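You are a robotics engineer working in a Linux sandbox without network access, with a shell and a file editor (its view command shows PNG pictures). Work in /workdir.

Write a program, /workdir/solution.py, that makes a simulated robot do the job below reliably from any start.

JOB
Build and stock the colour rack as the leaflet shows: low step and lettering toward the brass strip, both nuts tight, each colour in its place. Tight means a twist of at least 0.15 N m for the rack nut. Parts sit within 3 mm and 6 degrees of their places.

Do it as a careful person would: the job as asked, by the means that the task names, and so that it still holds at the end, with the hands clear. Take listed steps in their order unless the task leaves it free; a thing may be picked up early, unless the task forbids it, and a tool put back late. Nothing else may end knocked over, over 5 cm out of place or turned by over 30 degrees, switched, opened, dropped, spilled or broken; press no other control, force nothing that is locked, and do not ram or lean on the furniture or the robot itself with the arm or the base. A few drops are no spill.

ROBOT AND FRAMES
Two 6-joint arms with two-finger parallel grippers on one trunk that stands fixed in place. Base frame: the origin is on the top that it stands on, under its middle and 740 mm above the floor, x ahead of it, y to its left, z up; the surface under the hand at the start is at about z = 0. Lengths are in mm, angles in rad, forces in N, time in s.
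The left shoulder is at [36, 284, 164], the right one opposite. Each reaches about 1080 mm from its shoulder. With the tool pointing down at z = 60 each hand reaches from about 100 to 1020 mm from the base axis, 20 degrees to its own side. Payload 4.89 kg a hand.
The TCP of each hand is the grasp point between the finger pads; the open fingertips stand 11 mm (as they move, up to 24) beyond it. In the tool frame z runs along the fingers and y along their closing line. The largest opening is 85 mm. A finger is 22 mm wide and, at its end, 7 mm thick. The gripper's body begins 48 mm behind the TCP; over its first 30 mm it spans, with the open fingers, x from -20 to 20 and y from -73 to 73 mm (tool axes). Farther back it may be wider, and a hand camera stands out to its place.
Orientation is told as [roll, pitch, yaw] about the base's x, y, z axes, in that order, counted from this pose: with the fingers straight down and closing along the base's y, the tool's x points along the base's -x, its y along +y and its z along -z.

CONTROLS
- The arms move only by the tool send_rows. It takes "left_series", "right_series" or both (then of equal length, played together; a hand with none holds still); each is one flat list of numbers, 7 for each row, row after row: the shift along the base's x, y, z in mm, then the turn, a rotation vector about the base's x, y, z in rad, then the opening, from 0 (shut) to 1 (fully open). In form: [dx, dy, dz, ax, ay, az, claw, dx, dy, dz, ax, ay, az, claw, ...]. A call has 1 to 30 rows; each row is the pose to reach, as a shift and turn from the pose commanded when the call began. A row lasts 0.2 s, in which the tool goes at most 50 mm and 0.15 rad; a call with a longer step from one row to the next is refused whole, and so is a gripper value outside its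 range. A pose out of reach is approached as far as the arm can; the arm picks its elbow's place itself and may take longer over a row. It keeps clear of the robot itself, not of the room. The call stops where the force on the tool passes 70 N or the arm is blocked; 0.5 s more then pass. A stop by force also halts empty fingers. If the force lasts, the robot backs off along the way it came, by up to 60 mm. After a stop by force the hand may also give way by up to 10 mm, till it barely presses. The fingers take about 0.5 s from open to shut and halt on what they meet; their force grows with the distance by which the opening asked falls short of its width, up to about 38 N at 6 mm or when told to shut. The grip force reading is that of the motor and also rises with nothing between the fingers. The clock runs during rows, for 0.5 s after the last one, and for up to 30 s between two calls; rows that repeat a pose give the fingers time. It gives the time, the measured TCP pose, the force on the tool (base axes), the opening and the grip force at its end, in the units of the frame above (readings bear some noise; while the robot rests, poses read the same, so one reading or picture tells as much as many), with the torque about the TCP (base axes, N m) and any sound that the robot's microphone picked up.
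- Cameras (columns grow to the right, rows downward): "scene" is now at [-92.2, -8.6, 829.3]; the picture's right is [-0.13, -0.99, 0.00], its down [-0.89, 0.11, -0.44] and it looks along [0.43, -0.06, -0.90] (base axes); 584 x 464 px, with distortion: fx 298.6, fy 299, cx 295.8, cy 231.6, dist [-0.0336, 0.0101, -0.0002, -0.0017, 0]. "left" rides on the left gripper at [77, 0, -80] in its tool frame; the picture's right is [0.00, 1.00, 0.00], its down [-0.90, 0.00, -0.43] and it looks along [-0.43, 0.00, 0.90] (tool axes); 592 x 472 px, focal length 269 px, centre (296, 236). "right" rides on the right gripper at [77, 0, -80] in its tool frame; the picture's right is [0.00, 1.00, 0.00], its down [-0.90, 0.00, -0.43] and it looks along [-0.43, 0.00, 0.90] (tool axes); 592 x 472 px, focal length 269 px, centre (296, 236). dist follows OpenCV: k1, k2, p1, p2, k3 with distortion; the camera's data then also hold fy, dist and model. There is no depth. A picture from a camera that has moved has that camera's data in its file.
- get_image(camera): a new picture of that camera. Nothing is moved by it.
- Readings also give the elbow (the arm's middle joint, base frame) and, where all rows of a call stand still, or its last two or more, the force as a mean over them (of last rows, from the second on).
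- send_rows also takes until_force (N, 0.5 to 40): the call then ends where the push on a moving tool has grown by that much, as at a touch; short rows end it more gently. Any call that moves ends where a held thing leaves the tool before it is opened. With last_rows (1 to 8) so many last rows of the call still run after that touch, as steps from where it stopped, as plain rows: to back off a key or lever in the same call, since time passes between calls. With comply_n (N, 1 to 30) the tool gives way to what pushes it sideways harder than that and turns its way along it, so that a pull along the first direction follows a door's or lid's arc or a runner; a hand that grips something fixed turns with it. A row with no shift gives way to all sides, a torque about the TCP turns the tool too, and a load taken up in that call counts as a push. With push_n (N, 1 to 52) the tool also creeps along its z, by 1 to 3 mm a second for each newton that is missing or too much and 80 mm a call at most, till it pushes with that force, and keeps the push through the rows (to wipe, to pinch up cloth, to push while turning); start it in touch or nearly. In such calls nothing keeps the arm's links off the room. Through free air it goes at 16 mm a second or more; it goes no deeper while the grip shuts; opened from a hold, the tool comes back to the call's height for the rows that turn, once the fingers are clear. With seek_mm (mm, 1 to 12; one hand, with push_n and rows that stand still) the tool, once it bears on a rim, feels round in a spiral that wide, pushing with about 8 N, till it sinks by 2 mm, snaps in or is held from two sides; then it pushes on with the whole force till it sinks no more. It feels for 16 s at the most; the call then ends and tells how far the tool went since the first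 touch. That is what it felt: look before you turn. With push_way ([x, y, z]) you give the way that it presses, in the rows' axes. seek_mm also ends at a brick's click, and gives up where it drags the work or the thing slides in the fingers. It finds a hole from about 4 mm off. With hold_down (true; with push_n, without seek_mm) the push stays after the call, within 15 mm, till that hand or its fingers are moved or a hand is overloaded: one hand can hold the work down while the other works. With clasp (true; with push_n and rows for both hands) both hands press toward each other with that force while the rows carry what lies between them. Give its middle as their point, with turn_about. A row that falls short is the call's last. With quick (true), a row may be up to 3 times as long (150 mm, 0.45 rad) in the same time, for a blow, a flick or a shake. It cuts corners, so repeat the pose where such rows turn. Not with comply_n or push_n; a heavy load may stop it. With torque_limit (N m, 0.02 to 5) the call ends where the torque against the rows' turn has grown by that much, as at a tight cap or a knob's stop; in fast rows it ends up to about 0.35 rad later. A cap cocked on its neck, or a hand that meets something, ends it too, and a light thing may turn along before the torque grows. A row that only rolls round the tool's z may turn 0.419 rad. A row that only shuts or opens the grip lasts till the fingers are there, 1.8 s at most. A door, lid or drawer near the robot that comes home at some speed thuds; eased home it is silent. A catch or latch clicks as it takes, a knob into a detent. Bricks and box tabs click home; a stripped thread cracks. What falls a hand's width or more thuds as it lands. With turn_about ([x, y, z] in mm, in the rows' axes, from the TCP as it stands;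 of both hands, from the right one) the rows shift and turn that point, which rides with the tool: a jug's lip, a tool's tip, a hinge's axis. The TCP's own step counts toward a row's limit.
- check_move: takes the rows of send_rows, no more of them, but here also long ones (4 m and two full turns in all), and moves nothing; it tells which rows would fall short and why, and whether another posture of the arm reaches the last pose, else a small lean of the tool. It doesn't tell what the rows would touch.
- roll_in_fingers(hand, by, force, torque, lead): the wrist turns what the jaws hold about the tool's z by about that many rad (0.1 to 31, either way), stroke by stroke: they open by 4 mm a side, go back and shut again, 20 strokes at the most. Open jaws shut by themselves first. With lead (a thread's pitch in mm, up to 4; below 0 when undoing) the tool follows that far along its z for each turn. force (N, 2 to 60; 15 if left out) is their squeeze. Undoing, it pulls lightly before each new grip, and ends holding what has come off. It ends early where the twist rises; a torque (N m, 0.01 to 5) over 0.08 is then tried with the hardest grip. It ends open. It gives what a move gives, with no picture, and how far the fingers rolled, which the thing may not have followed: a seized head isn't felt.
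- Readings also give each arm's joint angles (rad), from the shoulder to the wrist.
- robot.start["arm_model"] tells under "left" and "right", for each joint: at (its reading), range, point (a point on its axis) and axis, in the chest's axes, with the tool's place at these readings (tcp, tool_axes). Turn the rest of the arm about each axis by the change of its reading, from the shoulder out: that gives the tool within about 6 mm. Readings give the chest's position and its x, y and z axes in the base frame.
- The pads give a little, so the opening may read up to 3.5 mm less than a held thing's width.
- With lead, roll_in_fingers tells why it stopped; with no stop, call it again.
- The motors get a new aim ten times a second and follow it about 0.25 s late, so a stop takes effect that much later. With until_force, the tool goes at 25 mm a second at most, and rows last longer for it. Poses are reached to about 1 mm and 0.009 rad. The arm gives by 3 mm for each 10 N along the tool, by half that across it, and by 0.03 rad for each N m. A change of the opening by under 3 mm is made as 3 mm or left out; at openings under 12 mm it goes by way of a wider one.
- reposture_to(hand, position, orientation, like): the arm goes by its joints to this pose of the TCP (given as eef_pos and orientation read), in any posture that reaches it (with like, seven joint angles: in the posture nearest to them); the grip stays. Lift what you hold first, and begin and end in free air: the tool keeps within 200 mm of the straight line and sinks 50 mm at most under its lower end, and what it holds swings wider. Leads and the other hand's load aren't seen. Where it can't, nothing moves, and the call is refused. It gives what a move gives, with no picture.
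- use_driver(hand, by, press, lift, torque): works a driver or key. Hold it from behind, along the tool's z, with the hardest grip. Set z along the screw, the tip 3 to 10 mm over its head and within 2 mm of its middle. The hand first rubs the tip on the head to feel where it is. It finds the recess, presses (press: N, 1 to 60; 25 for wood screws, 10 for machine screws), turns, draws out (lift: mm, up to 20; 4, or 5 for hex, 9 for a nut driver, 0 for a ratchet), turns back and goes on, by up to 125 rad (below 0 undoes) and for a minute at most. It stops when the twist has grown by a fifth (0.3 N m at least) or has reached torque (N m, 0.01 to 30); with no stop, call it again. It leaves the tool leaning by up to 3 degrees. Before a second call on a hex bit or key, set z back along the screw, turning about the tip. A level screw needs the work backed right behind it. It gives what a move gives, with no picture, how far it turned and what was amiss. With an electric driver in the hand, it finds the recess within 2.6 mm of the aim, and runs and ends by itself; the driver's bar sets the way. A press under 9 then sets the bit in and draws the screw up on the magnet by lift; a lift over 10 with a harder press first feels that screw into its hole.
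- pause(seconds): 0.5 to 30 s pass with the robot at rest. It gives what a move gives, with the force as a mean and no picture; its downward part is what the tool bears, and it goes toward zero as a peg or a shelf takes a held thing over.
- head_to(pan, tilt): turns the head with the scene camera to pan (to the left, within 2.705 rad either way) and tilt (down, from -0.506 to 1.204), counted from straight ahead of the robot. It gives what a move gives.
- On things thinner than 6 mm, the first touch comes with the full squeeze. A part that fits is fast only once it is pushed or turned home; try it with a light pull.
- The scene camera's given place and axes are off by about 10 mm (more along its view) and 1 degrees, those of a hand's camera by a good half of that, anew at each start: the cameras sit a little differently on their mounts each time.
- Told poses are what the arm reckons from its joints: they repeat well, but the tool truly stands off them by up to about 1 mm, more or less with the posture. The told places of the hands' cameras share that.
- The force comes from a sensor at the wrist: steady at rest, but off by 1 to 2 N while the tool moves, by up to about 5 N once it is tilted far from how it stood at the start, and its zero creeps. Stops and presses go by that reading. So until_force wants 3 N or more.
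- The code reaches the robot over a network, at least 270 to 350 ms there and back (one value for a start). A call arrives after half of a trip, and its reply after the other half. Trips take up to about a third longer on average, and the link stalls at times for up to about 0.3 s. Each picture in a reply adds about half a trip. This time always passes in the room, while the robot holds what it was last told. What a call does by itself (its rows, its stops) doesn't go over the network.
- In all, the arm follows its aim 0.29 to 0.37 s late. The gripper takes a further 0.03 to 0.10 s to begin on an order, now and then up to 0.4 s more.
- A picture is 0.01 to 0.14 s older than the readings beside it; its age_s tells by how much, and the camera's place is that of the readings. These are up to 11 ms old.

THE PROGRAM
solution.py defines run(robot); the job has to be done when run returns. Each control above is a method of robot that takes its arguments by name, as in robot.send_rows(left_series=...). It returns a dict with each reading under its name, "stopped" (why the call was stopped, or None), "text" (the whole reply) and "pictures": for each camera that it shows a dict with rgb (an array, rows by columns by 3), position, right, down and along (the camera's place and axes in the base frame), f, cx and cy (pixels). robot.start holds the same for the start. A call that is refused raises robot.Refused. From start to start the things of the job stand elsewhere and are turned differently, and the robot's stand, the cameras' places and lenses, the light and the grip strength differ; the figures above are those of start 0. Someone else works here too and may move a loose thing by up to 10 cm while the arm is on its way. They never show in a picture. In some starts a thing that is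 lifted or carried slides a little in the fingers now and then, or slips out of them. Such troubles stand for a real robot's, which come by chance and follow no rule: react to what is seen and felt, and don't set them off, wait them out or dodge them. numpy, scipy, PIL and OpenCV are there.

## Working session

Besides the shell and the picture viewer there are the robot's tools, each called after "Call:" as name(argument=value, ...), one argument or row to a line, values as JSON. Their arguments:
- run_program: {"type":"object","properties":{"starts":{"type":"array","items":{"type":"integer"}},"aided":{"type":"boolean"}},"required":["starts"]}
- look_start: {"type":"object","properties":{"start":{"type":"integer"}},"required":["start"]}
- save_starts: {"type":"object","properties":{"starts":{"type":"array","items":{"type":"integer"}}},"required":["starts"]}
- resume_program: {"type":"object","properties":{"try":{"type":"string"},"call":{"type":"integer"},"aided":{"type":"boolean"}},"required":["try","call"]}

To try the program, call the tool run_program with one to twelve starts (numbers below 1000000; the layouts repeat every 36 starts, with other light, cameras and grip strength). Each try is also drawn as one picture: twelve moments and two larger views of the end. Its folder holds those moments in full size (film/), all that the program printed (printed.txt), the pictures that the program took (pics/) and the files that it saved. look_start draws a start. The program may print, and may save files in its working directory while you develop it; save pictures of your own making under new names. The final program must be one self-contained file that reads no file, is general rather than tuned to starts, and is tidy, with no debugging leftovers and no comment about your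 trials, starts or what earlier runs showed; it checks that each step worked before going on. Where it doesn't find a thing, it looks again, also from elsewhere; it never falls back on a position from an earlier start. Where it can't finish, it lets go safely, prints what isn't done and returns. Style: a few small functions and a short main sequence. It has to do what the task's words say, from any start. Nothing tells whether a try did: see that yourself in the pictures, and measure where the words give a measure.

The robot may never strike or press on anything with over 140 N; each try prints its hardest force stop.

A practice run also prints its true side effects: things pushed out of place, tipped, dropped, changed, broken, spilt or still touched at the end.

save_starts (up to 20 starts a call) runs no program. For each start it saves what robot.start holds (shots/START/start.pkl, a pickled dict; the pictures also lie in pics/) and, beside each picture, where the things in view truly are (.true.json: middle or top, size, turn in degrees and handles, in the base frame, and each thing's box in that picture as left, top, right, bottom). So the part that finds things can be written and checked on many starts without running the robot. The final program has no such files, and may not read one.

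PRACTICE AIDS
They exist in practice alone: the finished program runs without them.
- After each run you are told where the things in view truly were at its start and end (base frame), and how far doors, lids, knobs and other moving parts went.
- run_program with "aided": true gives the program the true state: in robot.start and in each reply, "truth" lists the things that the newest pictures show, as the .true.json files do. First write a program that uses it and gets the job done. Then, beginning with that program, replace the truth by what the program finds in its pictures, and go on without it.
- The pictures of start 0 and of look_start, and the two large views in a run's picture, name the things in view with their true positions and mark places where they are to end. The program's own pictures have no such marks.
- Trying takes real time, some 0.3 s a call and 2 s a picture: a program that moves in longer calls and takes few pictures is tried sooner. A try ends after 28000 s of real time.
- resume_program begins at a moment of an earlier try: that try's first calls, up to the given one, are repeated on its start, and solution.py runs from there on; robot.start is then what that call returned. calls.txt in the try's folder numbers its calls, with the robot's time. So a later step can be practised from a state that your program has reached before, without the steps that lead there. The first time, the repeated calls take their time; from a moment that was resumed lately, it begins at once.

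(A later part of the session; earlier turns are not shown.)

```bash
cd /workdir; cat src/50_arm.py; sed -n 1,250p src/60_job.py
```

```text
# ---------------------------------------------------------------- moving

WRIST_HEIGHT, WRIST_OFFSET, SHOULDER_HEIGHT, UPPER_ARM, FOREARM = 242., 134., 163., 425., 392.
MAST = skin([((-45, 48), (-45, 45), (0, 90)), ((-110, 88), (-35, 35), (80, 135)), ((-110, 25), (-25, 25), (135, 700))],
            10.)
FOOT = np.vstack([ring(76, z, 36) for z in range(0, 240, 15)])
TUBE = np.vstack([ring(1, z) for z in np.linspace(0, 1, 30)] + [ring(radius, 1) for radius in (.2, .45, .7)])
SHOULDER = apply(frame(z=SHOULDER_HEIGHT, roll=-QUARTER), TUBE * (63, 63, 205))


class Arm:
    """One arm with its hand and camera. `pose` is where the hand is, `aim` where it was last told to be."""

    def __init__(self, robot, name):
        self.robot, self.name, self.side = robot, name, 1 if name == 'left' else -1
        self.base = np.add(robot.start['arm_model'][name]['point'][0], robot.start['chest position'])[:2]
        self.mount_error, self.frame_error, self.bias = np.eye(4), np.eye(4), np.zeros(3)
        self.reply, self.claw = robot.start, 1.
        self.aim = self.pose
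        self.load = self.hold = None    # the part that it holds, and how
        self.grip = self.source = None  # that part's pose in the hand's frame, and where it was taken from
        self.trail = []                 # the poses of its ways through free air
        self.wrist_boxes = [((-45, 45), sorted((-40 * self.side, 170 * self.side)), (-42, 200))]
        self.wrist_points = skin(self.wrist_boxes, 15.)

    @property
    def pose(self):
        position = self.reply[self.name + '_eef_pos'] + self.bias
        return self.frame_error @ frame(*position, *self.reply[self.name + '_orientation'])

    @property
    def opening(self):
        return self.reply[self.name + '_opening']

    @property
    def gripping(self):
        """Whether the fingers stand as far apart as their hold needs."""
        return -min(4, .6 * self.hold.width) < self.opening - self.hold.width < 3

    @property
    def parking(self):
        return self.from_polar(self.side * 2.5, 380, 560, 0, 0, self.side * 2.)

    @property
    def parked(self):
        return gap(self.aim, self.parking) < 20

    def shift_frame(self, shift):
        self.frame_error, self.aim = shift @ self.frame_error, shift @ self.aim

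    def look(self):
        view = View(self.robot.get_image(camera=self.name)['pictures'][self.name], self)
        offset = view.hand[:3, 3] - self.pose[:3, 3]
        self.bias += inv(self.frame_error)[:3, :3] @ offset
        self.aim = frame(*offset) @ self.aim
        return view

    def series(self, poses):
        rows, turn = [], np.zeros(3)
        for pose in poses:
            short = Rotation.from_matrix(pose[:3, :3] @ self.aim[:3, :3].T).as_rotvec()
            turn = min((short, short - 2 * np.pi * unit(short)), key=lambda way: np.linalg.norm(way - turn))
            rows += [*(pose[:3, 3] - self.aim[:3, 3]), *turn, self.claw]
        return {self.name + '_series': [float(value) for value in rows]}

    def can(self, *legs):
        """Whether the arm gets through these lists of poses without meeting the robot."""
        poses = [pose for leg in legs for pose in leg[::-(len(leg) * len(legs) // 28 + 1)][::-1]]
        try:
            return 'every row is in reach' in self.robot.check_move(**self.series(poses))['text']
        except self.robot.Refused:
            return False

    def send(self, poses, **options):
        """Run through closely spaced poses. Gives the reason if the robot stopped early."""
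        for first in range(0, len(poses), 30):
            part = poses[first:first + 30]
            try:
                self.reply = self.robot.send_rows(**self.series(part), **options)
            except self.robot.Refused as refusal:
                raise Trouble(f'a move was refused: {refusal}')
            error = coords(inv(part[-1]) @ self.pose)
            on_course = abs(error[:3]).max() < 1.5 and abs(error[3:]).max() < .015 and not self.reply['stopped']
            self.aim = part[-1] @ frame(*error / 2) if on_course else self.pose
            if self.reply['stopped']:
                return self.reply['stopped']

    def follow(self, poses, **options):
        """Run through poses in free air."""
        stopped = self.send(poses + poses[-1:], **options)
        if stopped or np.linalg.norm(self.pose[:3, 3] - poses[-1][:3, 3]) > 5:
            raise Trouble(f'the {self.name} hand did not arrive: {stopped or "out of reach"}')

    def go(self, goal, stride=42., **options):
        self.follow(line(self.aim, goal, stride), **options)

    def press(self, depth):
        """Aim that much deeper than where the hand is held up."""
        goal = raised(self.aim, -depth)
        if not self.send([goal] * 2) and np.linalg.norm((self.pose - goal)[:3, 3]) < depth + 6:
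            self.aim = goal

    def set_opening(self, width):
        self.claw = float(np.clip(width / 85, 0, 1))
        self.press(0)

    def roll(self, angle, torque, lead):
        """Screw down what stands between the fingers. Gives whether it took the torque."""
        self.reply = self.robot.roll_in_fingers(hand=self.name, by=angle, force=60, torque=float(torque), lead=lead)
        self.aim = self.pose
        return 'torque asked for' in (self.reply['stopped'] or '')

    def polar(self, pose):
        """The wrist's bearing, distance and height from the arm's foot, then the hand's roll, pitch and yaw, the
        yaw counted so that it lies within the last joint's range."""
        x, y, z = apply(pose, (0, 0, WRIST_HEIGHT)) - np.r_[self.base, 0]
        bearing, distance, (roll, pitch, yaw) = np.arctan2(y, x), np.hypot(x, y), coords(pose)[3:]
        facing = self.facing(bearing, distance)
        return np.array([bearing, distance, z, roll, pitch, facing + wrap(yaw - facing)])

    def facing(self, bearing, distance):
        """The way that the shoulder turns the arm."""
        return bearing + self.side * np.arcsin(min(1, WRIST_OFFSET / distance))

    def from_polar(self, bearing, distance, z, roll, pitch, yaw):
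        x, y = self.base + distance * np.array([np.cos(bearing), np.sin(bearing)])
        return frame(x, y, z, roll, pitch, yaw) @ frame(z=-WRIST_HEIGHT)

    def wrist(self, pose):
        """A level frame at the forearm's end while the hand is at a pose."""
        facing = frame(yaw=self.facing(*self.polar(pose)[:2]))
        return frame(*apply(pose, WRIST_HEIGHT * UP) + 100 * unit(np.cross(pose[:3, 2], facing[:3, 1]))) @ facing

    def links(self, pose):
        """Points on the shoulder and upper arm, and on the forearm and wrist, while the hand is at a pose."""
        wrist = self.wrist(pose)
        turret = frame(*self.base, yaw=heading(wrist))
        out, _, up = apply(inv(turret), wrist[:3, 3]) - (0, 0, SHOULDER_HEIGHT)
        reach = np.clip(np.hypot(out, up), UPPER_ARM - FOREARM + 1, UPPER_ARM + FOREARM - 1)
        lean = np.arctan2(out, up) - np.arccos((UPPER_ARM ** 2 + reach ** 2 - FOREARM ** 2) / (2 * UPPER_ARM * reach))
        upper = turret @ frame(0, -138 * self.side, SHOULDER_HEIGHT, pitch=lean)
        bend = np.arccos((reach ** 2 - UPPER_ARM ** 2 - FOREARM ** 2) / (2 * UPPER_ARM * FOREARM))
        lower = upper @ frame(0, 131 * self.side, UPPER_ARM, pitch=bend)
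        return (np.vstack([apply(turret, SHOULDER * (1, -self.side, 1)), apply(upper, TUBE * (58, 58, UPPER_ARM))]),
                np.vstack([apply(lower, TUBE * (48, 48, FOREARM)), apply(wrist, self.wrist_points)]))

    def stretch(self, pose):
        """How nearly straight the arm is at a pose: 0 or less with a well bent elbow, 1 close to its full reach."""
        x, y, z = self.wrist(pose)[:3, 3] - (*self.base, SHOULDER_HEIGHT)
        return (np.sqrt(max(0, x * x + y * y + z * z - WRIST_OFFSET ** 2)) - 630) / 170

    def strain(self, pose):
        """How awkward a pose is for the arm, from 0 (easy) on; over 1 it is out of reach."""
        bearing, distance, *_, yaw = self.polar(pose)
        _, y, z = self.wrist(pose)[:3, 3]
        return max(0, (330 - distance) / 125, self.stretch(pose), abs(yaw - self.facing(bearing, distance)) - 2,
                   (170 - z) / 75, -self.side * y / 600)

    def ascent(self, pose, height):
        """Poses from one straight up to a height, drawn in toward the foot where the arm is too short for that."""
        inward, limit = frame(*4 * unit(self.base - pose[:2, 3])), max(.95, self.stretch(pose))
        top = raised(pose, height - pose[2, 3])
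        poses = [pose] + line(pose, top, 42. if self.stretch(top) < limit else 30.)
        for k in range(1, len(poses)):
            while self.stretch(poses[k]) > limit + .01:
                poses[k] = inward @ poses[k]
        return poses

    def arc(self, start, goal, stride=42.):
        """Poses from one to another, nearly straight but keeping away from the arm's own foot."""
        a, b = self.polar(start), self.polar(goal)
        ends = [end[1] * np.exp(1j * end[0]) for end in (a, b)]
        for count in range(int(max(abs(b[YAW] - a[YAW]) / .14, gap(start, goal) / stride)) + 1, 300):
            steps = np.linspace(a, b, count + 1)
            steps[:, 1] = np.maximum(abs(np.linspace(*ends, count + 1)), min(a[1], b[1], 380))
            poses = [self.from_polar(*step) for step in steps]
            if all(np.linalg.norm(q[:3, 3] - p[:3, 3]) <= stride and np.trace(p[:3, :3].T @ q[:3, :3]) > 2.982
                   for p, q in zip(poses, poses[1:])):
                return poses[1:]

    def detours(self, start, goal):
        """Ways between two poses: the direct one first, then some that turn the hand farther from the foot."""
        yield self.arc(start, goal)
        a, b = self.polar(start), self.polar(goal)
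        for distance in (450, 560):
            stops = [start] + [self.from_polar(end[0], distance, *end[2:]) for end in (a, b) if end[1] < distance]
            if len(stops) > 1:
                yield [pose for p, q in zip(stops, stops[1:] + [goal]) for pose in self.arc(p, q)]


def sight(target, yaw, tilt, distance):
    """The hand's pose from which its camera sees a point in the free part of its picture, along a ray that
    heads toward yaw and is tilted from the vertical."""
    ray = frame(*target, pitch=-tilt, yaw=yaw)
    return ray @ frame(z=distance, pitch=.16) @ frame(*-MOUNT[:3, 3])


# ---------------------------------------------------------------- the job

SURVEY = [((170, -320), -2.2, .45), ((150, 100), -1.57, .15), ((500, 330), 0, .3), ((320, 540), 0, 0)]
CALIBRATION = [(0, 1.3, .25, 320), (50, 0, .1, 260), (0, 0, .65, 260), (-50, 0, .1, 260), (0, -1.3, .25, 320)]
WITNESS = [(.9, 290), (1.1, 300), (.7, 330), (.9, 360)]
SPREAD, RELEASE = 11., 7.   # how much wider than a part the fingers open to take it and to let it go
THREAD = .8                 # the nuts' pitch
TIGHT, NIP = .16, .3        # the least torque in N m that a nut must take, and the most that it is given
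SPIRAL = [.175 * turn * np.array([np.cos(turn), np.sin(turn)]) for turn in np.sqrt(np.linspace(30, 290, 20))]


def overlap(part, hand, opening):
    """How far a hand must draw back for its fingertips to clear a part."""
    x, _, z = apply(inv(hand), part.points).T
    return max(0, z[abs(x) < 17].max(initial=-25) + tip_depth(opening))


class Job:
    def __init__(self, robot):
        self.robot, self.world = robot, World()
        self.arms = [Arm(robot, name) for name in ('right', 'left')]

    # -- getting about

    def other(self, arm):
        return self.arms[arm is self.arms[0]]

    def room(self, arm, poses, opening, part=None, grip=None, later=False):
        """The least room round a hand and its wrist at these poses, and round the part if it is carried: now, or
        later, when the other arm has made way."""
        things, other, hand = self.world.obstacles(but=part), self.other(arm), hand_boxes(opening)
        feet = np.vstack([FOOT + (*arm.base, 0), FOOT + (*other.base, 0)])
        waiting = other.parking if later and not other.load else other.aim
        points = np.vstack([things, MAST, *other.links(waiting)])
        idle = apply(waiting, skin(hand_boxes(other.opening), 12.))
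        rooms = []
        for pose in poses:
            upper, lower = arm.links(pose)
            rooms += [clearance(hand, pose, np.vstack([points, upper, idle])), clearance(hand, pose, feet) - 12,
                      clearance(arm.wrist_boxes, arm.wrist(pose), things)]
            if grip is not None:
                near = np.vstack([points, feet, upper, lower])
                rooms += [clearance(part.kind.boxes, pose @ grip, near), lowest(part.kind.boxes, pose @ grip)]
        return min(rooms)

    def route(self, arm, goal, floor=0.):
        """The lowest level way to a pose that keeps clear of everything, else a climbing one, or None."""
        def room(poses):
            return self.room(arm, poses, arm.opening, arm.load, arm.grip)

        start, top, tries = arm.aim, max(arm.aim[2, 3], goal[2, 3], floor), 0
        for height in np.r_[top:460:30, top - 30:start[2, 3]:-40]:
            *up, a = arm.ascent(start, height)
            *down, b = arm.ascent(goal, max(height, top))
            up, down, needed = up[1:] + [a], down[::-1], min(18, room([a, b]) - 1)
            if needed < 3 or room(up + down) <= 0:
                continue
            for way in (way for way in arm.detours(a, b) if room(way) >= needed):
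                if arm.can(up, way, down):
                    return up + way + down
                tries += 1
            if tries > 5:
                break

    @staticmethod
    def take(arm, way):
        start = arm.aim
        arm.follow(way)
        arm.trail += [start] + way

    def travel(self, arm, goal):
        """Go to a pose; where no way leads on from here, first back up the way that the hand came."""
        for _ in range(6):
            if way := self.route(arm, goal):
                return self.take(arm, way)
            stops = [arm.aim] + arm.trail[:-4:-1]
            back = sum(map(line, stops, stops[1:]), [])
            if not back or self.room(arm, back, arm.opening, arm.load, arm.grip) < 3:
                break
            del arm.trail[-3:]
            arm.follow(back)
        raise Trouble(f'the {arm.name} hand has no free way')

    def park(self, *arms):
        for arm in arms:
            if not arm.parked and not arm.load:
                self.travel(arm, arm.parking)

    def look_from(self, arm, poses, floor=0.):
        """Views from those of the poses that the arm can get to."""
        for pose in poses:
            way = self.room(arm, [pose], arm.opening, arm.load, arm.grip) > 15 and self.route(arm, pose, floor)
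            if way:
                self.take(arm, way)
                yield arm.look()

    def look_round(self, spot, distances, slant, count):
        """So many views of a spot from different sides, by the hand that gets there best."""
        views = []
        for arm in sorted(self.arms, key=lambda arm: abs(np.linalg.norm(spot[:2] - arm.base) - 480)):
            self.park(self.other(arm))
            arm.claw, ahead = 1., np.arctan2(*(spot[:2] - arm.base)[::-1])
            for turn in 0, 1.4, -1.4, 2.5, -2.5:
                poses = [sight(spot, ahead + turn, slant, distance) for distance in distances]
                view = next(self.look_from(arm, [pose for pose in poses if arm.strain(pose) < 1]), None)
                views += [view.hide_hand()] if view else []
                if len(views) == count:
                    return views
        return views

    # -- finding things

    def overlook(self, arm, shift=0.):
        """Views of the arm's half of the table."""
        self.park(self.other(arm))
        arm.claw = 1.
        poses = [sight((x + shift, y * arm.side, 0), yaw * arm.side + shift / 100, slant, 430)
                 for (x, y), yaw, slant in SURVEY]
        return [view.hide_hand() for view in self.look_from(arm, poses, 300)]

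    def find_plinth(self, arm):
        for view in self.look_from(arm, [sight((400, y, 0), 0, .2, 430) for y in (-80, -330, 170)], 300):
            pose = spot_plinth(view, frame(400, view.camera[1, 3]), (280, 400), .5)
            if agreement([view], plinth_edges, pose) > .6:
                return level(pose)
        raise Trouble('the plinth was not found')

    def calibrate(self, arm):
        """Fit the arm's camera, and the arm itself, to the plinth. Gives the views taken."""
        plinth = self.world.plinth
        for _ in range(2):
            seen = self.find_plinth(arm)
            poses = [sight(apply(seen, (0, y * arm.side, 18)), heading(seen) + yaw * arm.side, slant, distance)
                     for y, yaw, slant, distance in CALIBRATION]
            views = list(self.look_from(arm, poses[:1], 300)) + list(self.look_from(arm, poses[1:]))
            seen = calibrate(arm, views, seen)
            if len(views) > 2 and agreement(views, plinth_edges, seen) > .6:
                if plinth.pose is not None and gap(plinth.pose, seen) < 6:
                    arm.shift_frame(level(plinth.pose) @ inv(level(seen)))
                plinth.pose = arm.frame_error @ seen
                return [view.hide_hand() for view in views]
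        raise Trouble(f'the {arm.name} camera could not be calibrated')

    def read_leaflet(self, arm):
        rack, views = self.world.plinth.pose, []
        poses = [sight(apply(rack, (150, y, 40)), heading(rack), .75, 280) for y in (-10, 60, -90, 140)]
        for view in self.look_from(arm, poses):
            views.append(view.hide_hand())
            if len(views) > 1 and self.world.read_leaflet(views):
                return views
        raise Trouble('the leaflet could not be read')

    def survey(self):
        views = []
        for arm in self.arms:
            self.park(self.other(arm))
            views += self.calibrate(arm)
            if not self.world.stock:
                views += self.read_leaflet(arm)
            views += self.overlook(arm)
        for part in sorted(self.world.parts, key=lambda part: part.kind is NUT):
            self.world.find(views, part)

    def search(self, part):
        """Look for a part round its last place, unless that is in doubt, then all over the table, then so from
        other viewpoints."""
        world, views = self.world, []
        if part.pose is not None and part.doubt % 3 < 2:
            spot = frame(*part.middle[:2], 20)
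            views = self.look_round(spot[:3, 3], (340, 400), .4, 3)
            world.review(views, but=part)
            if views and world.find(views, part, spot, (190, 190), .12, fallen=True):
                return True
        for shift in 0, 60, -60:
            for arm in self.arms:
                views += self.overlook(arm, shift)
            if world.find(views, part, least=.3) or world.find(views, part, fallen=True):
                return True
            views = []

    def look_for(self, part):
        """Find a part again, and see from close by how it stands or lies."""
        if not self.search(part):
            part.pose = None
            raise Trouble('it was not found')
        if part.kind.round or not part.standing:
            nearest, slant = 130 + part.kind.size.max() / 2, .3 + .4 * abs(part.pose[2, 2])
            views = self.look_round(part.middle, (nearest, nearest + 50, nearest + 110), slant, 3)
            if len(views) > 1:
                self.world.fit_twins(views, part)
            if part.kind.lidded:
                part.pose = lid_up(views, part)
        self.park(*self.arms)

    # -- taking a part

    def effort(self, arm, part, hand, hold, spread):
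        """What it costs to hold a part with the hand at a pose: infinite where the hand does not get there."""
        other = self.other(arm)
        taken = other.load and np.linalg.norm(hand[:3, 3] - other.aim[:3, 3]) < 50
        if tilt(hand) > .97 or abs(hand[2, 1]) > .5 or arm.strain(hand) > 1 or taken:
            return np.inf
        way = [withdrawn(hand, 1.2), withdrawn(hand, 25), raised(withdrawn(hand, 55), 40)]
        room = self.room(arm, way, hold.width + spread, part, later=True)
        if room < 1.5 or lowest(hand_boxes(hold.width), hand) < .4:
            return np.inf
        cramped = self.room(arm, [raised(hand, 70), raised(hand, 140)], hold.width, part, inv(hold.pose), True) < 6
        again = any(np.allclose(hand[:3, :3], old[:3, :3], atol=.3) and gap(hand, old) < 9 for old in part.tried)
        return arm.strain(hand) + 3 * tilt(hand) + 3 / room + 2 * (cramped + again)

    def stances(self, arm, part, poses, hold, spread, squareness=.15):
        """Those of a part's poses, turned about its axis, at which it can be so held, each after its cost and the
        cheapest first."""
        found = []
        for pose in (pose @ frame(yaw=turn) for pose, turn in product(poses, part.kind.symmetry)):
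            twist = abs(wrap(heading(pose @ hold.pose) - heading(self.world.plinth.pose)))
            found.append((self.effort(arm, part, pose @ hold.pose, hold, spread) + squareness * twist, pose))
        return sorted((stance for stance in found if stance[0] < np.inf), key=lambda stance: stance[0])

    def readiness(self, part, pose, holds):
        """What it would cost to take a part from a pose with the best of some holds."""
        return min((cost for arm, hold in product(self.arms, holds)
                    for cost, _ in self.stances(arm, part, [pose], hold, SPREAD)), default=np.inf)

    def destinations(self, part):
        """Holds and poses to take a part to, the most useful first: its place; upright where something stood
        before; lying there, ready to be set upright; hanging in the air for the other hand."""
        world, kind = self.world, part.kind
        final = [hold for hold in kind.holds if hold.final]
        yield final, [world.target(part)]
        spots = [spot for spot in world.spots if not kind.stand]
        upright = [spot for spot in spots if gap(spot, part.pose) > 30 * part.standing]
        lying = [spot @ frame(z=kind.size[0] / 2, pitch=-QUARTER, yaw=yaw) @ frame(*-kind.middle) for spot in spots
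                 for yaw in ALL_ROUND[::2] if kind.round and not part.standing and gap(spot, part.pose) > 40]
        for poses, count, holds in (upright, 2, final), (lying, 12, [h for h in kind.holds if tilt(h.pose) < 1]):
            poses = sorted(world.free(part, poses), key=lambda pose: self.readiness(part, pose, holds))
            yield from ((kind.holds, poses[first:first + count]) for first in range(0, len(poses), count))
        if kind is SHELF and tilt(part.pose) > 2:
            yield kind.holds, world.free(part, HANGING)

    def options(self, part, holds, goals):
        """The ways to bring a part to one of some poses: cost, arm, which of the like parts, hold, and its poses as
        it is taken and as it is placed. Of like parts, a fallen one comes first, then those that crowd the rack."""
        world = self.world
        alike = [loose for loose in world.known if loose.kind is part.kind and not loose.installed]
        free = [arm for arm in self.arms if not arm.load]
        for arm, hold, loose in product(free, holds, alike if part.standing else [part]):
            takings = self.stances(arm, loose, [loose.pose], hold, SPREAD)[:5]
            placings = takings and self.stances(arm, loose, goals, hold, RELEASE, 1 if part.kind.round else .15)[:2]
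            extra = hold.cost + .4 * arm.parked + (part.kind is SHELF) * gap(loose.pose, world.plinth.pose) / 25
```

```bash
cd /workdir; sed -n 250,570p src/60_job.py; cat dev/trace.py
```

```text
            extra = hold.cost + .4 * arm.parked + (part.kind is SHELF) * gap(loose.pose, world.plinth.pose) / 25
            for (taking, start), (placing, goal) in product(takings, placings):
                yield extra + taking + placing, arm, loose, hold, start, goal

    def approach(self, arm, part, grasp, end):
        """A way to above a grasp from which the hand gets down to it, with some to spare, and on to an end."""
        over = raised(withdrawn(grasp, overlap(part, grasp, 10) + 40), 40)
        near = [frame(*shift) @ grasp for shift in ring(4, -3, 4)] + [raised(grasp, 32), over]
        self.park(self.other(arm))
        way = self.route(arm, over)
        ending = [end, withdrawn(end, 45)]
        if way and any(arm.can(way, near, carry, ending) for carry in arm.detours(over, raised(end, 120))):
            return way

    def plan(self, part):
        """Bring a hand over the part in the best way that is in reach. Gives the arm and where the part can go."""
        for destination in self.destinations(part):
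            options = sorted(self.options(part, *destination), key=lambda option: option[0])
            for _, arm, loose, hold, start, goal in options[:60]:
                loose.tried.append(start @ hold.pose)
                if way := self.approach(arm, loose, start @ hold.pose, goal @ hold.pose):
                    part.swap(loose)
                    part.pose, part.attempts = start, part.attempts + 1
                    arm.hold, arm.claw = hold, (hold.width + SPREAD) / 85
                    self.take(arm, way)
                    return arm, goal
        raise Trouble('it is out of reach')

    def home_in(self, arm, part, reaches, slack=8.):
        """Correct a loose part's pose from close by."""
        expected, middle, views = part.pose, part.middle, [arm.look().hide_hand()]
        if self.other(arm).load:
            agree = self.world.fit(views, [part], (5, 5, 5, .02, .06, .02), reaches=reaches)
        else:
            agree = self.world.fit_level(views, part, reaches)
        if agree < .4 / part.attempts ** .5 or np.linalg.norm(part.middle - middle) > slack:
            part.pose = expected
            raise Trouble('it is not where it was seen')
        part.note(part.pose)

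    def pick(self, arm, part):
        """Come down on a part and grip it."""
        hold = arm.hold
        clear = overlap(part, part.pose @ hold.pose, hold.width)
        self.home_in(arm, part, (9, 4, 2))
        arm.go(withdrawn(part.pose @ hold.pose, clear + 10))
        self.home_in(arm, part, (4, 2))
        arm.go(withdrawn(part.pose @ hold.pose, clear + 4))
        arm.go(part.pose @ hold.pose, 5., until_force=6)
        if hold.width > 10:
            self.home_in(arm, part, (6, 3, 2), 2.5)
        arm.set_opening(hold.width - 9)
        if not arm.gripping:
            raise Trouble(f'the fingers closed to {arm.opening:.0f} mm')
        arm.load, arm.grip, arm.source, part.misses = part, inv(hold.pose), part.pose, []
        if not part.kind.stand and part.points[:, 2].min() < 2:
            self.world.spots.append(frame(*part.middle[:2], yaw=heading(part.pose)))

    def lift(self, arm, part):
        """Raise a gripped part, edging away from anything that it would brush on its way up."""
        def room(shift):
            column = [frame(*shift * min(z / 24, 1)) @ raised(arm.aim, z) for z in (5, 10, 16, 24, 50, 90, 130, 170)]
            return min(self.room(arm, column, arm.opening, part, arm.grip), 8) - np.linalg.norm(shift) / 20

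        upward = unit(UP - arm.aim[2, 1] * arm.aim[:3, 1])
        arm.go(frame(*upward * (26 if part.kind.stand else 8)) @ arm.aim, 8.)
        for shift in sorted(np.vstack([np.zeros(3), ring(20, 0, 8), ring(45, 0, 8)]), key=room, reverse=True):
            way = line(arm.aim, frame(*shift) @ raised(arm.aim, 24), 10.)
            if not shift.any() or arm.can(way):
                return arm.follow(way)

    def hand_over(self, giver, part, pose):
        """Hold a part up for the other hand to take by its other face. Gives that arm and where the part can go."""
        self.travel(giver, pose @ inv(giver.grip))
        part.pose = giver.pose @ giver.grip
        taker, goal = self.plan(part)
        self.world.fit_held([taker.look().hide_hand()], part, giver.pose)
        self.pick(taker, part)
        taker.source = self.world.spots[-1]
        self.release(giver, part)
        self.park(giver)
        return taker, goal

    # -- putting it in

    def witness(self, arm):
        """A view of a held plate's face by the other hand, brought into line with the rack."""
        other, plate = self.other(arm), arm.aim @ arm.grip
        middle = apply(plate, (0, 0, 45))
        ahead = np.arctan2(*(middle[:2] - other.base)[::-1])
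        yaws = [heading(arm.aim) + side + turn for side in (-QUARTER, QUARTER) for turn in (0, -.4, .4, -.6, .6)]
        yaws.sort(key=lambda yaw: abs(wrap(yaw - ahead)) + 2 * abs(np.cos(yaw - heading(plate))))
        poses = [sight(middle, yaw, slant, distance) for slant, distance in WITNESS for yaw in yaws]
        other.claw = 1.
        for view in self.look_from(other, [pose for pose in poses if other.strain(pose) < 1]):
            self.park(other)
            view.hide_hand().hide_hand(arm)
            rack = level(self.world.plinth.pose)
            seen = refine([view], self.world.shape(self.world.rack, rack), rack, (1, 1, .3, 0, 0, .002), (4, 2))
            view.told = inv(other.frame_error) @ rack @ inv(seen) @ other.frame_error @ view.told
            return [view]
        return []

    def view_rack(self, arm):
        """Look at the whole rack from its front and note how it stands. Gives the view, if the hand got to one."""
        self.park(self.other(arm))
        rack, views = self.world.plinth.pose, []
        poses = [sight(apply(rack, (10, 0, 60)), heading(rack), slant, distance)
                 for slant, distance in ((.45, 290), (.3, 320), (.15, 350))]
        for view in self.look_from(arm, poses):
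            if arm.load:
                arm.load.pose = view.hand @ arm.grip
            views = [view.hide_hand()]
            if self.world.find_rack(views):
                return views
        if views or not arm.load:
            raise Trouble('the rack is not where it was seen')

    def measure(self, arm, part):
        """See where the rack stands and how the part sits in the fingers; the other hand looks too at a plate.
        Gives whether the rack was where it was expected."""
        world, kind = self.world, part.kind
        view = arm.look().hide_hand()
        part.pose = view.hand @ arm.grip
        if kind is not SHELF and not world.fit_rack([view], .3):
            return False
        if part in world.stock:
            world.fit([view], part.supports, (.5, .5, 0, 0, 0, 0), reaches=(2, 2))
        views = (self.witness(arm) if kind.stand else []) + [view] * (arm.hold.width > 10)
        if views and world.fit_held(views, part, view.hand) < .3:
            raise Trouble('it is not seen in the fingers')
        arm.grip = inv(view.hand) @ part.pose
        return True

    @staticmethod
    def align(arm, target, height):
        """Hold the part square over a pose. Gives the hand's pose that has the part there."""
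        goal = target @ inv(arm.grip)
        for _ in range(4):
            error = abs(coords(inv(goal) @ arm.pose)[3:]).max()
            if error < (.02 if arm.load.kind.round else .0035):
                break
            if error < .015:
                arm.go(raised(goal, height) @ frame(yaw=.025))
            arm.go(raised(goal, height))
        hand = arm.pose
        return frame(*target[:3, 3] - (hand @ arm.grip)[:3, 3] + hand[:3, 3] - arm.aim[:3, 3]) @ arm.aim

    @staticmethod
    def lower(arm, goal, seated=3.):
        """Let the part down to its goal; where it catches, rub it round in a spiral under a light push until it
        sinks. Gives whether it got there."""
        near = raised(goal, arm.load.kind.entry + 3.5)
        arm.send(line(arm.aim, near, 5.) + [near], until_force=8)
        push = 4 + max(0., arm.reply[arm.name + '_wrist_force'][2])
        arm.send(line(arm.aim, raised(goal, -2.5), 1.6), until_force=4)
        for shifts in np.split(np.array(SPIRAL + SPIRAL[::-1] + SPIRAL), 12):
            if arm.pose[2, 3] - goal[2, 3] < seated or not arm.gripping:
                break
            height = arm.aim[2, 3] - goal[2, 3]
            arm.send([frame(*shift, height) @ goal for shift in shifts], push_n=push, push_way=[0, 0, -1])
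        if not arm.gripping:
            raise Trouble('it left the fingers')
        return arm.pose[2, 3] - goal[2, 3] < seated

    def insert(self, arm, part, goal):
        """Bring a held part to its place and set it in."""
        kind, turn = part.kind, inv(self.world.target(part)) @ goal
        height = kind.entry + (14 if kind.round else 20)
        aside = frame(y=-22 * np.sign(part.place[1, 3]) * (kind is SIDE))
        for count in range(3):
            if count or kind is SHELF:
                self.view_rack(arm)
            self.travel(arm, raised(self.world.target(part) @ aside @ turn @ inv(arm.grip), height))
            if not self.measure(arm, part):
                continue
            goal = self.align(arm, self.world.target(part) @ turn, height)
            if self.lower(arm, goal, 7 if kind is NUT else 3):
                return arm.press(2)
            arm.go(raised(arm.aim, height + goal[2, 3] - arm.aim[2, 3]), 10.)
        raise Trouble('it does not go in')

    def slacken(self, arm, part):
        """Ease a nut that is on its stud, and draw its side to the right distance from the other."""
        world, (side,) = self.world, part.supports
        shift = frame(*-world.splay * np.sign(side.place[1, 3]) * world.plinth.pose[:3, 1])
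        arm.go(shift @ arm.aim @ frame(yaw=.5))
        side.pose = shift @ side.pose

    def tighten(self, arm, part):
        """Run a nut down its stud until it takes the torque, then nip it up as far as the fingers hold."""
        seat = (self.world.target(part) @ inv(arm.grip))[2, 3]
        part.pose, arm.load, arm.grip = self.world.target(part), None, None
        for torque in np.linspace(TIGHT + .03, TIGHT, 7):
            tight = arm.roll(25, torque, THREAD)
            if arm.pose[2, 3] < seat - 1:
                arm.go(raised(arm.aim, seat + 1 - arm.pose[2, 3]))
            if tight:
                return arm.roll(1.5, NIP, THREAD)
        raise Trouble('it does not get tight')

    @staticmethod
    def release(arm, part):
        """Open the fingers and draw them back."""
        if arm.load:
            part.pose = arm.pose @ arm.grip
        width, arm.load, arm.grip, arm.hold = arm.hold.width, None, None, None
        arm.set_opening(max(width + RELEASE, 14))
        arm.go(withdrawn(arm.aim, overlap(part, arm.aim, width) + 20), 15.)

    def put(self, arm, part, pose):
        """Set a held part down outside the rack."""
        height = part.kind.entry + 35
        self.travel(arm, raised(pose @ inv(arm.grip), height))
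        self.lower(arm, self.align(arm, pose, height), 3 if part.kind.stand else 10)
        self.release(arm, part)

    def inspect(self, arm, part):
        """Check by sight that a part sits in its place, and note how the rack stands now."""
        world, kind = self.world, part.kind
        part.pose = world.target(part)
        if kind.round:
            views = [arm.look().hide_hand()]
            world.fit_rack(views, .3)
        else:
            arm.claw = 1.
            views = self.view_rack(arm)
        if kind is NUT:
            clamped = [piece for nut in world.nuts if nut.installed for piece in (nut, *nut.supports)]
            world.fit(views, world.shelves[2:] + clamped, (1, 1, 0, 0, 0, .005), reaches=(2, 2))
        part.pose = world.target(part)
        if world.fit(views, [part], kind.play, reaches=(4, 2)) < .35 or not world.sits(part):
            raise Trouble('it does not sit in its place')
        if kind is NUT:
            part.supports[0].pose = frame(*(part.pose - world.target(part))[:2, 3]) @ part.supports[0].pose
            if clamped and abs(world.splay) > 1 + .1 * part.attempts:
                raise Trouble('it holds its side at the wrong distance for the back board')
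        part.installed = True
        for built in () if kind.round else world.rack[1:]:
            if not built.kind.round:
                built.pose = world.plinth.pose @ level(inv(world.plinth.pose) @ built.pose, built.place[2, 3])
                world.fit(views, [built], (1, 1, 0, 0, 0, .01), reaches=(2, 2))

    # -- the whole

    def let_go(self, part):
        """Put back what a hand still holds or, failing that, set it down where it is; then draw the hand clear."""
        for arm in sorted((arm for arm in self.arms if arm.hold), key=lambda arm: bool(arm.load)):
            arm.press(0)
            if arm.load and arm.gripping:
                with suppress(Trouble):
                    self.park(self.other(arm))
                    self.put(arm, part, arm.source)
            if arm.load and arm.gripping:
                drop = lowest(part.kind.boxes, arm.pose @ arm.grip) + 3
                arm.send(line(arm.aim, raised(arm.aim, -drop), 4.), until_force=4)
            with suppress(Trouble):
                arm.hold and self.release(arm, part)

    def attempt(self, part):
        """Take a part and bring it to its place or, where no one grip does that, to where the next grip can."""
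        on_stud = part.kind is NUT and self.world.sits(part, 7)
        part.misses.append(part.middle)
        arm, goal = self.plan(part)
        self.pick(arm, part)
        if on_stud:
            self.slacken(arm, part)
        else:
            self.lift(arm, part)
            if np.allclose(goal[:3, 3], HANGING[0][:3, 3]):
                arm, goal = self.hand_over(arm, part, goal)
            if gap(goal, self.world.target(part)) > 1:
                return self.put(arm, part, goal)
            self.insert(arm, part, goal)
        if part.kind is NUT:
            self.tighten(arm, part)
        self.release(arm, part)
        self.inspect(arm, part)

    def install(self, part):
        """Put a part in its place; when a step fails, find the part again and start anew. Gives whether it is in."""
        for count in range(12):
            try:
                if count or part.pose is None or part.knocked:
                    self.look_for(part)
                    part.installed, part.knocked = part.kind is not NUT and self.world.sits(part), False
                if not part.installed:
                    self.attempt(part)
            except Trouble as trouble:
                print(f'The {part.kind.name}: {trouble}.')
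                self.let_go(part)
            if part.installed or part.pose is None:
                return part.installed
        return False

    def build(self):
        """Install what is missing, in the leaflet's order, and look the result over. Gives whether all is in."""
        world = self.world
        for part in world.parts:
            if not part.installed and not self.install(part) and part not in world.stock:
                raise Trouble(f'the rack cannot be built without the {part.kind.name}')
        world.review(self.look_round(apply(world.plinth.pose, (0, 0, 80)), (300, 360), .35, 3))
        return all(part.installed for part in world.parts)


def run(robot):
    job = Job(robot)
    try:
        job.survey()
        if not job.build():
            job.build()
    except Trouble as trouble:
        print(f'Stopped: {trouble}.')
    with suppress(Trouble):
        job.park(*job.arms)
    missing = [part.kind.name for part in job.world.parts if not part.installed]
    print('Not in the rack: ' + ', '.join(missing) if missing else 'The rack is built and stocked.')


# ======== dev tracing (not part of the solution)
import functools, pickle, sys, os, time as _time
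np.set_printoptions(precision=2, suppress=True, linewidth=200)
_S = {'n': 0, 'clock': 0}
def _log(*a): print('[%d %.0fs]' % (_S['n'], _S['clock']), *a, flush=True)
class _Robot:
    def __init__(s, r): s._r = r; s.start = r.start; s.Refused = r.Refused
    def __getattr__(s, name):
        def call(**k):
            _S['n'] += 1
            rep = getattr(s._r, name)(**k); _S['clock'] = rep.get('clock', _S['clock'])
            if rep.get('truth') and name == 'get_image': _S.setdefault('truth', {}).update({(t['name'], i): (_S['n'], t['centre'], t['yaw'], t['tilt']) for t in rep['truth'] for i in [[u for u in rep['truth'] if u['name'] == t['name']].index(t)]}); pickle.dump(rep['truth'], open('truth%04d.pkl' % _S['n'], 'wb'))
            opts = {a: b for a, b in k.items() if 'series' not in a}
            if name == 'check_move':
                if 'every row is in reach' not in rep['text']: _log('   no:', rep['text'][:110].replace('\n', ' '))
            elif name != 'get_image':
                t = rep['text']; extra = [x for x in rep if x not in s.start and x not in ('stopped', 'text', 'pictures') and not x.startswith(('left_', 'right_')) and 'joints allow' not in x and 'stopped in' not in x]
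                h = k.get('hand') or ('left' if 'left_series' in k else 'right')
                if rep['stopped'] or 'seek_mm' in k or name != 'send_rows' or extra:
                    _log('  ', name, opts, 'z %.1f' % rep[h + '_eef_pos'][2], 'F', rep[h + '_wrist_force'], 'open', rep[h + '_opening'], (rep['stopped'] or '')[:90 if 'until_force' in k else 400], {x: rep[x] for x in extra},
                         ' | '.join(l for l in t.split('\n') if not l.startswith(('left_', 'right_', 'clock', 'chest', 'head')) and 'joints allow' not in l)[:500] if name != 'send_rows' or 'seek_mm' in k else '')
            return rep
        return call
def _wrap(cls, name, before=None, after=None):
    f = getattr(cls, name)
    if isinstance(cls.__dict__[name], staticmethod): f = (lambda h: lambda self, *a, **k: h(*a, **k))(f)
    @functools.wraps(f)
    def g(self, *a, **k):
        m = before(self, *a, **k) if before else None
        try: r = f(self, *a, **k)
        except Trouble as t:
            if not hasattr(t, 'told'): t.told = 1; _log('!!', name, t)
            raise
        if after: after(self, m, r, *a, **k)
        return r
    setattr(cls, name, g)
def _fit_after(w, before, r, views, parts, slack, about=None, reaches=None):
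    caller = sys._getframe(2).f_code.co_name
    up = [sys._getframe(k).f_code.co_name for k in (3, 4, 5)]
    if 'review' in up and 'find' not in up and r < .6: _log('   review', parts[0].kind.name, '%.2f' % r)
    if 'find' in up or 'review' in up or caller == 'fit_held' and reaches == (8, 4, 2): return
    A = before if about is None or caller == 'fit_rack' else about; d = coords(inv(A) @ parts[0].pose @ inv(before) @ A)
    _log('   fit', caller, parts[0].kind.name, views[0].arm.name, 'agree %.2f' % r, d[:3], (d[3:] * 1000).round())
    ref = parts[0].pose; im = _draw(views[0], w.shape(parts, ref), ref)
    cv2.imwrite('f%04d_%s_%s.jpg' % (_S['n'], caller, parts[0].kind.name.split()[-1]), im, [1, 88])
def _draw(view, shape, pose):
    im = np.clip(view.rgb * 150, 0, 255).astype(np.uint8)[:, :, ::-1].copy()
    im = cv2.resize(im, None, fx=2, fy=2, interpolation=cv2.INTER_CUBIC)
    m = match(view, shape, pose, 2); px = view.project(apply(pose, m[0])); e = misfit(view, m, pose)
    for p, ok, er in zip(px, m[3], e):
        cv2.circle(im, tuple(np.round(((p + .5) * 2 - .5) * 16).astype(int)), 22, (0, 255, 0) if ok and abs(er) < 1 else (0, 0, 255), -1, cv2.LINE_AA, 4)
    return im[::-1, ::-1]
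_wrap(World, 'fit', lambda w, views, parts, *a, **k: parts[0].pose, _fit_after)
def _rack_after(w, before, r, views, least, guess=None):
    shape = w.shape([p for p in w.rack if not p.kind.round], w.plinth.pose); d = coords(inv(before) @ w.plinth.pose)
    _log('   fit rack', r, views[0].arm.name, 'agree %.2f' % agreement(views, shape, w.plinth.pose), d[:3], (d[3:] * 1000).round())
    cv2.imwrite('f%04d_rack.jpg' % _S['n'], _draw(views[0], shape, w.plinth.pose), [1, 88])
_wrap(World, 'fit_rack', lambda w, *a: w.plinth.pose, _rack_after)
_wrap(World, 'find', None, lambda w, m, r, views, part, *a, **k: (not r or a or k) and _log('find', part.kind.name, r, part.pose is not None and (part.middle, 'tilt %.2f' % tilt(part.pose))))
_wrap(World, 'fit_held', lambda w, views, part, hand: part.pose, lambda w, m, r, views, part, hand: (r < .6 or np.abs(part.pose - m).max() > 2.5) and _log(' HELD %.2f' % r, coords(inv(hand) @ part.pose @ inv(m) @ hand)))
_wrap(Job, 'survey', None, lambda j, m, r: _log('survey', *['%s(%d,%d)' % (p.kind.name.split()[0], *p.pose[:2, 3]) for p in j.world.known]))
def _save(j, part):
    w = j.world; i = w.parts.index(part); _log('==== part', i, part.kind.name)
    st = {'fixed': w.backdrop, 'poses': [(p.kind.name, p.place, p.pose, p.installed) for p in [w.plinth] + w.parts], 'homes': [p.home for p in w.parts], 'n': _S['n'], 'spots': w.spots,
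          'arms': [{k: getattr(a, k) for k in ('mount_error', 'frame_error', 'bias', 'claw', 'aim')} for a in j.arms]}
    pickle.dump(st, open('state%02d.pkl' % i, 'wb'))
_wrap(Job, 'install', _save)
_wrap(Job, 'plan', None, lambda j, m, r, part: _log(' plan', r[0].name, 'hand', coords(part.pose @ r[0].hold.pose), 'w', r[0].hold.width, 'goal', coords(r[1] @ r[0].hold.pose)))
_wrap(Job, 'pick', None, lambda j, m, r, arm, *a: _log(' picked, opening', arm.opening, 'F', arm.reply[arm.name + '_wrist_force']))
_lower = Job.lower
def _low(arm, goal, *a):
    _S['goal'] = goal; n = _S['n']; r = _lower(arm, goal, *a); _log(' lower:', r, 'calls', _S['n'] - n, arm.pose[:3, 3] - goal[:3, 3], 'F', arm.reply[arm.name + '_wrist_force']); return r
Job.lower = staticmethod(_low)
_wrap(Job, 'inspect', None, lambda j, m, r, arm, part: _log(' seated', coords(inv(j.world.plinth.pose @ part.place) @ part.pose) * [1, 1, 1, 100, 100, 100]))
def _sent(arm, m, r, poses, **k):
    e = arm.pose[:3, 3] - poses[-1][:3, 3]
    if 'push_n' in k or k.get('until_force') == 4 and 'goal' in _S and arm.pose[2, 3] - _S['goal'][2, 3] > 3 + 4 * (arm.hold.width == 22.6): _log('   RUB' if 'push_n' in k else '   CATCH', arm.pose[:3, 3] - _S['goal'][:3, 3], 'F', arm.reply[arm.name + '_wrist_force'], 'M', arm.reply[arm.name + '_moment'])
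    if not r and np.linalg.norm(e) > 3 and not k: _log('   off course', arm.name, e, 'F', arm.reply[arm.name + '_wrist_force'], 'bias', arm.bias)
_wrap(Arm, 'send', None, _sent)
_wrap(Arm, 'look', lambda a: a.bias.copy(), lambda a, m, r: np.linalg.norm(a.bias - m) > 1 and _log('   bias jump', a.name, a.bias - m))
for _n in ('insert', 'look_for', 'measure', 'travel', 'lift', 'let_go', 'put', 'tighten', 'release', 'hand_over'): _wrap(Job, _n)
_real_print = print
_OUT = open('log.txt', 'w')
def _log(*a): _real_print('[%d %.0fs]' % (_S['n'], _S['clock']), *a, file=_OUT, flush=True)
_run = run
RESUME = LAST = None
DROPS = {}   # part index -> share of the way at which the fingers open
_take = Job.take
def _dropping(arm, way):
    j = _S['job']; i = j.world.parts.index(arm.load) if arm.load else None
    if i not in DROPS: return _take(arm, way)
    cut = min(int(DROPS.pop(i) * len(way)) + 1, len(way)); way = way + way[-1:] * 3
    if cut > 24: arm.send(way[:cut - 24]); way = way[cut - 24:]; cut = 24
    rows = arm.series(way[:cut + 2]); key = arm.name + '_series'
    for k in (cut - 1, cut, cut + 1): rows[key][7 * k + 6] = (arm.hold.width + 14) / 85
    arm.reply = j.robot.send_rows(**rows); arm.aim = arm.pose; arm.claw = (arm.hold.width + 14) / 85
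    _log('DROP', arm.load.kind.name, (way[cut - 1] @ arm.grip)[:3, 3]); raise Trouble('dropped on purpose')
Job.take = staticmethod(_dropping)
_wrap(Job, '__init__', lambda j, robot: _S.update(job=j))
def _looked(j, m, r, part):
    T = [t for k, t in _S.get('truth', {}).items() if part.kind.name.split()[0] in k[0] and part.kind.name.split()[-1] in k[0]]
    T = min(T, key=lambda t: np.linalg.norm(part.middle - t[1]), default=None)
    _log(' LOOKED', part.kind.name, part.middle, 'tilt %.0f' % np.degrees(tilt(part.pose)), 'truth', T)
_wrap(Job, 'look_for', None, _looked)
def run(robot):
    robot = _Robot(robot)
    if RESUME:
        st = pickle.loads(RESUME); _S['n'] = st['n']
        def survey(j):
            w = j.world; w.backdrop = st['fixed'][st['fixed'][:, 0] > 100]; kinds = {k.name: (k, s) for r, s in zip(ROWS, w.shelves) for k in r.values()}
            w.stock = [Part(kinds[n][0], pl, [kinds[n][1]]) for n, pl, _, _ in st['poses'][9:]]
            for p, (n, pl, pose, inst) in zip([w.plinth] + w.parts, st['poses']): p.pose, p.installed = pose, inst
            for a, d in zip(j.arms, st['arms']): a.__dict__.update(d); a.aim = d.get('aim', a.pose)
            for i in st.get('knocked', []): w.parts[i].knocked = True
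            for p, h in zip(w.parts, st.get('homes', [])): p.home = h
            w.spots = st.get('spots', [level(p.home) for p in w.parts if p.installed and not p.kind.stand])
        Job.survey = survey
    inst = Job.install
    def install(j, part):
        if part.installed: return True
        if LAST is not None and j.world.parts.index(part) > LAST: raise Trouble('dev stop')
        return inst(j, part)
    Job.install = install
    _run(robot)
```

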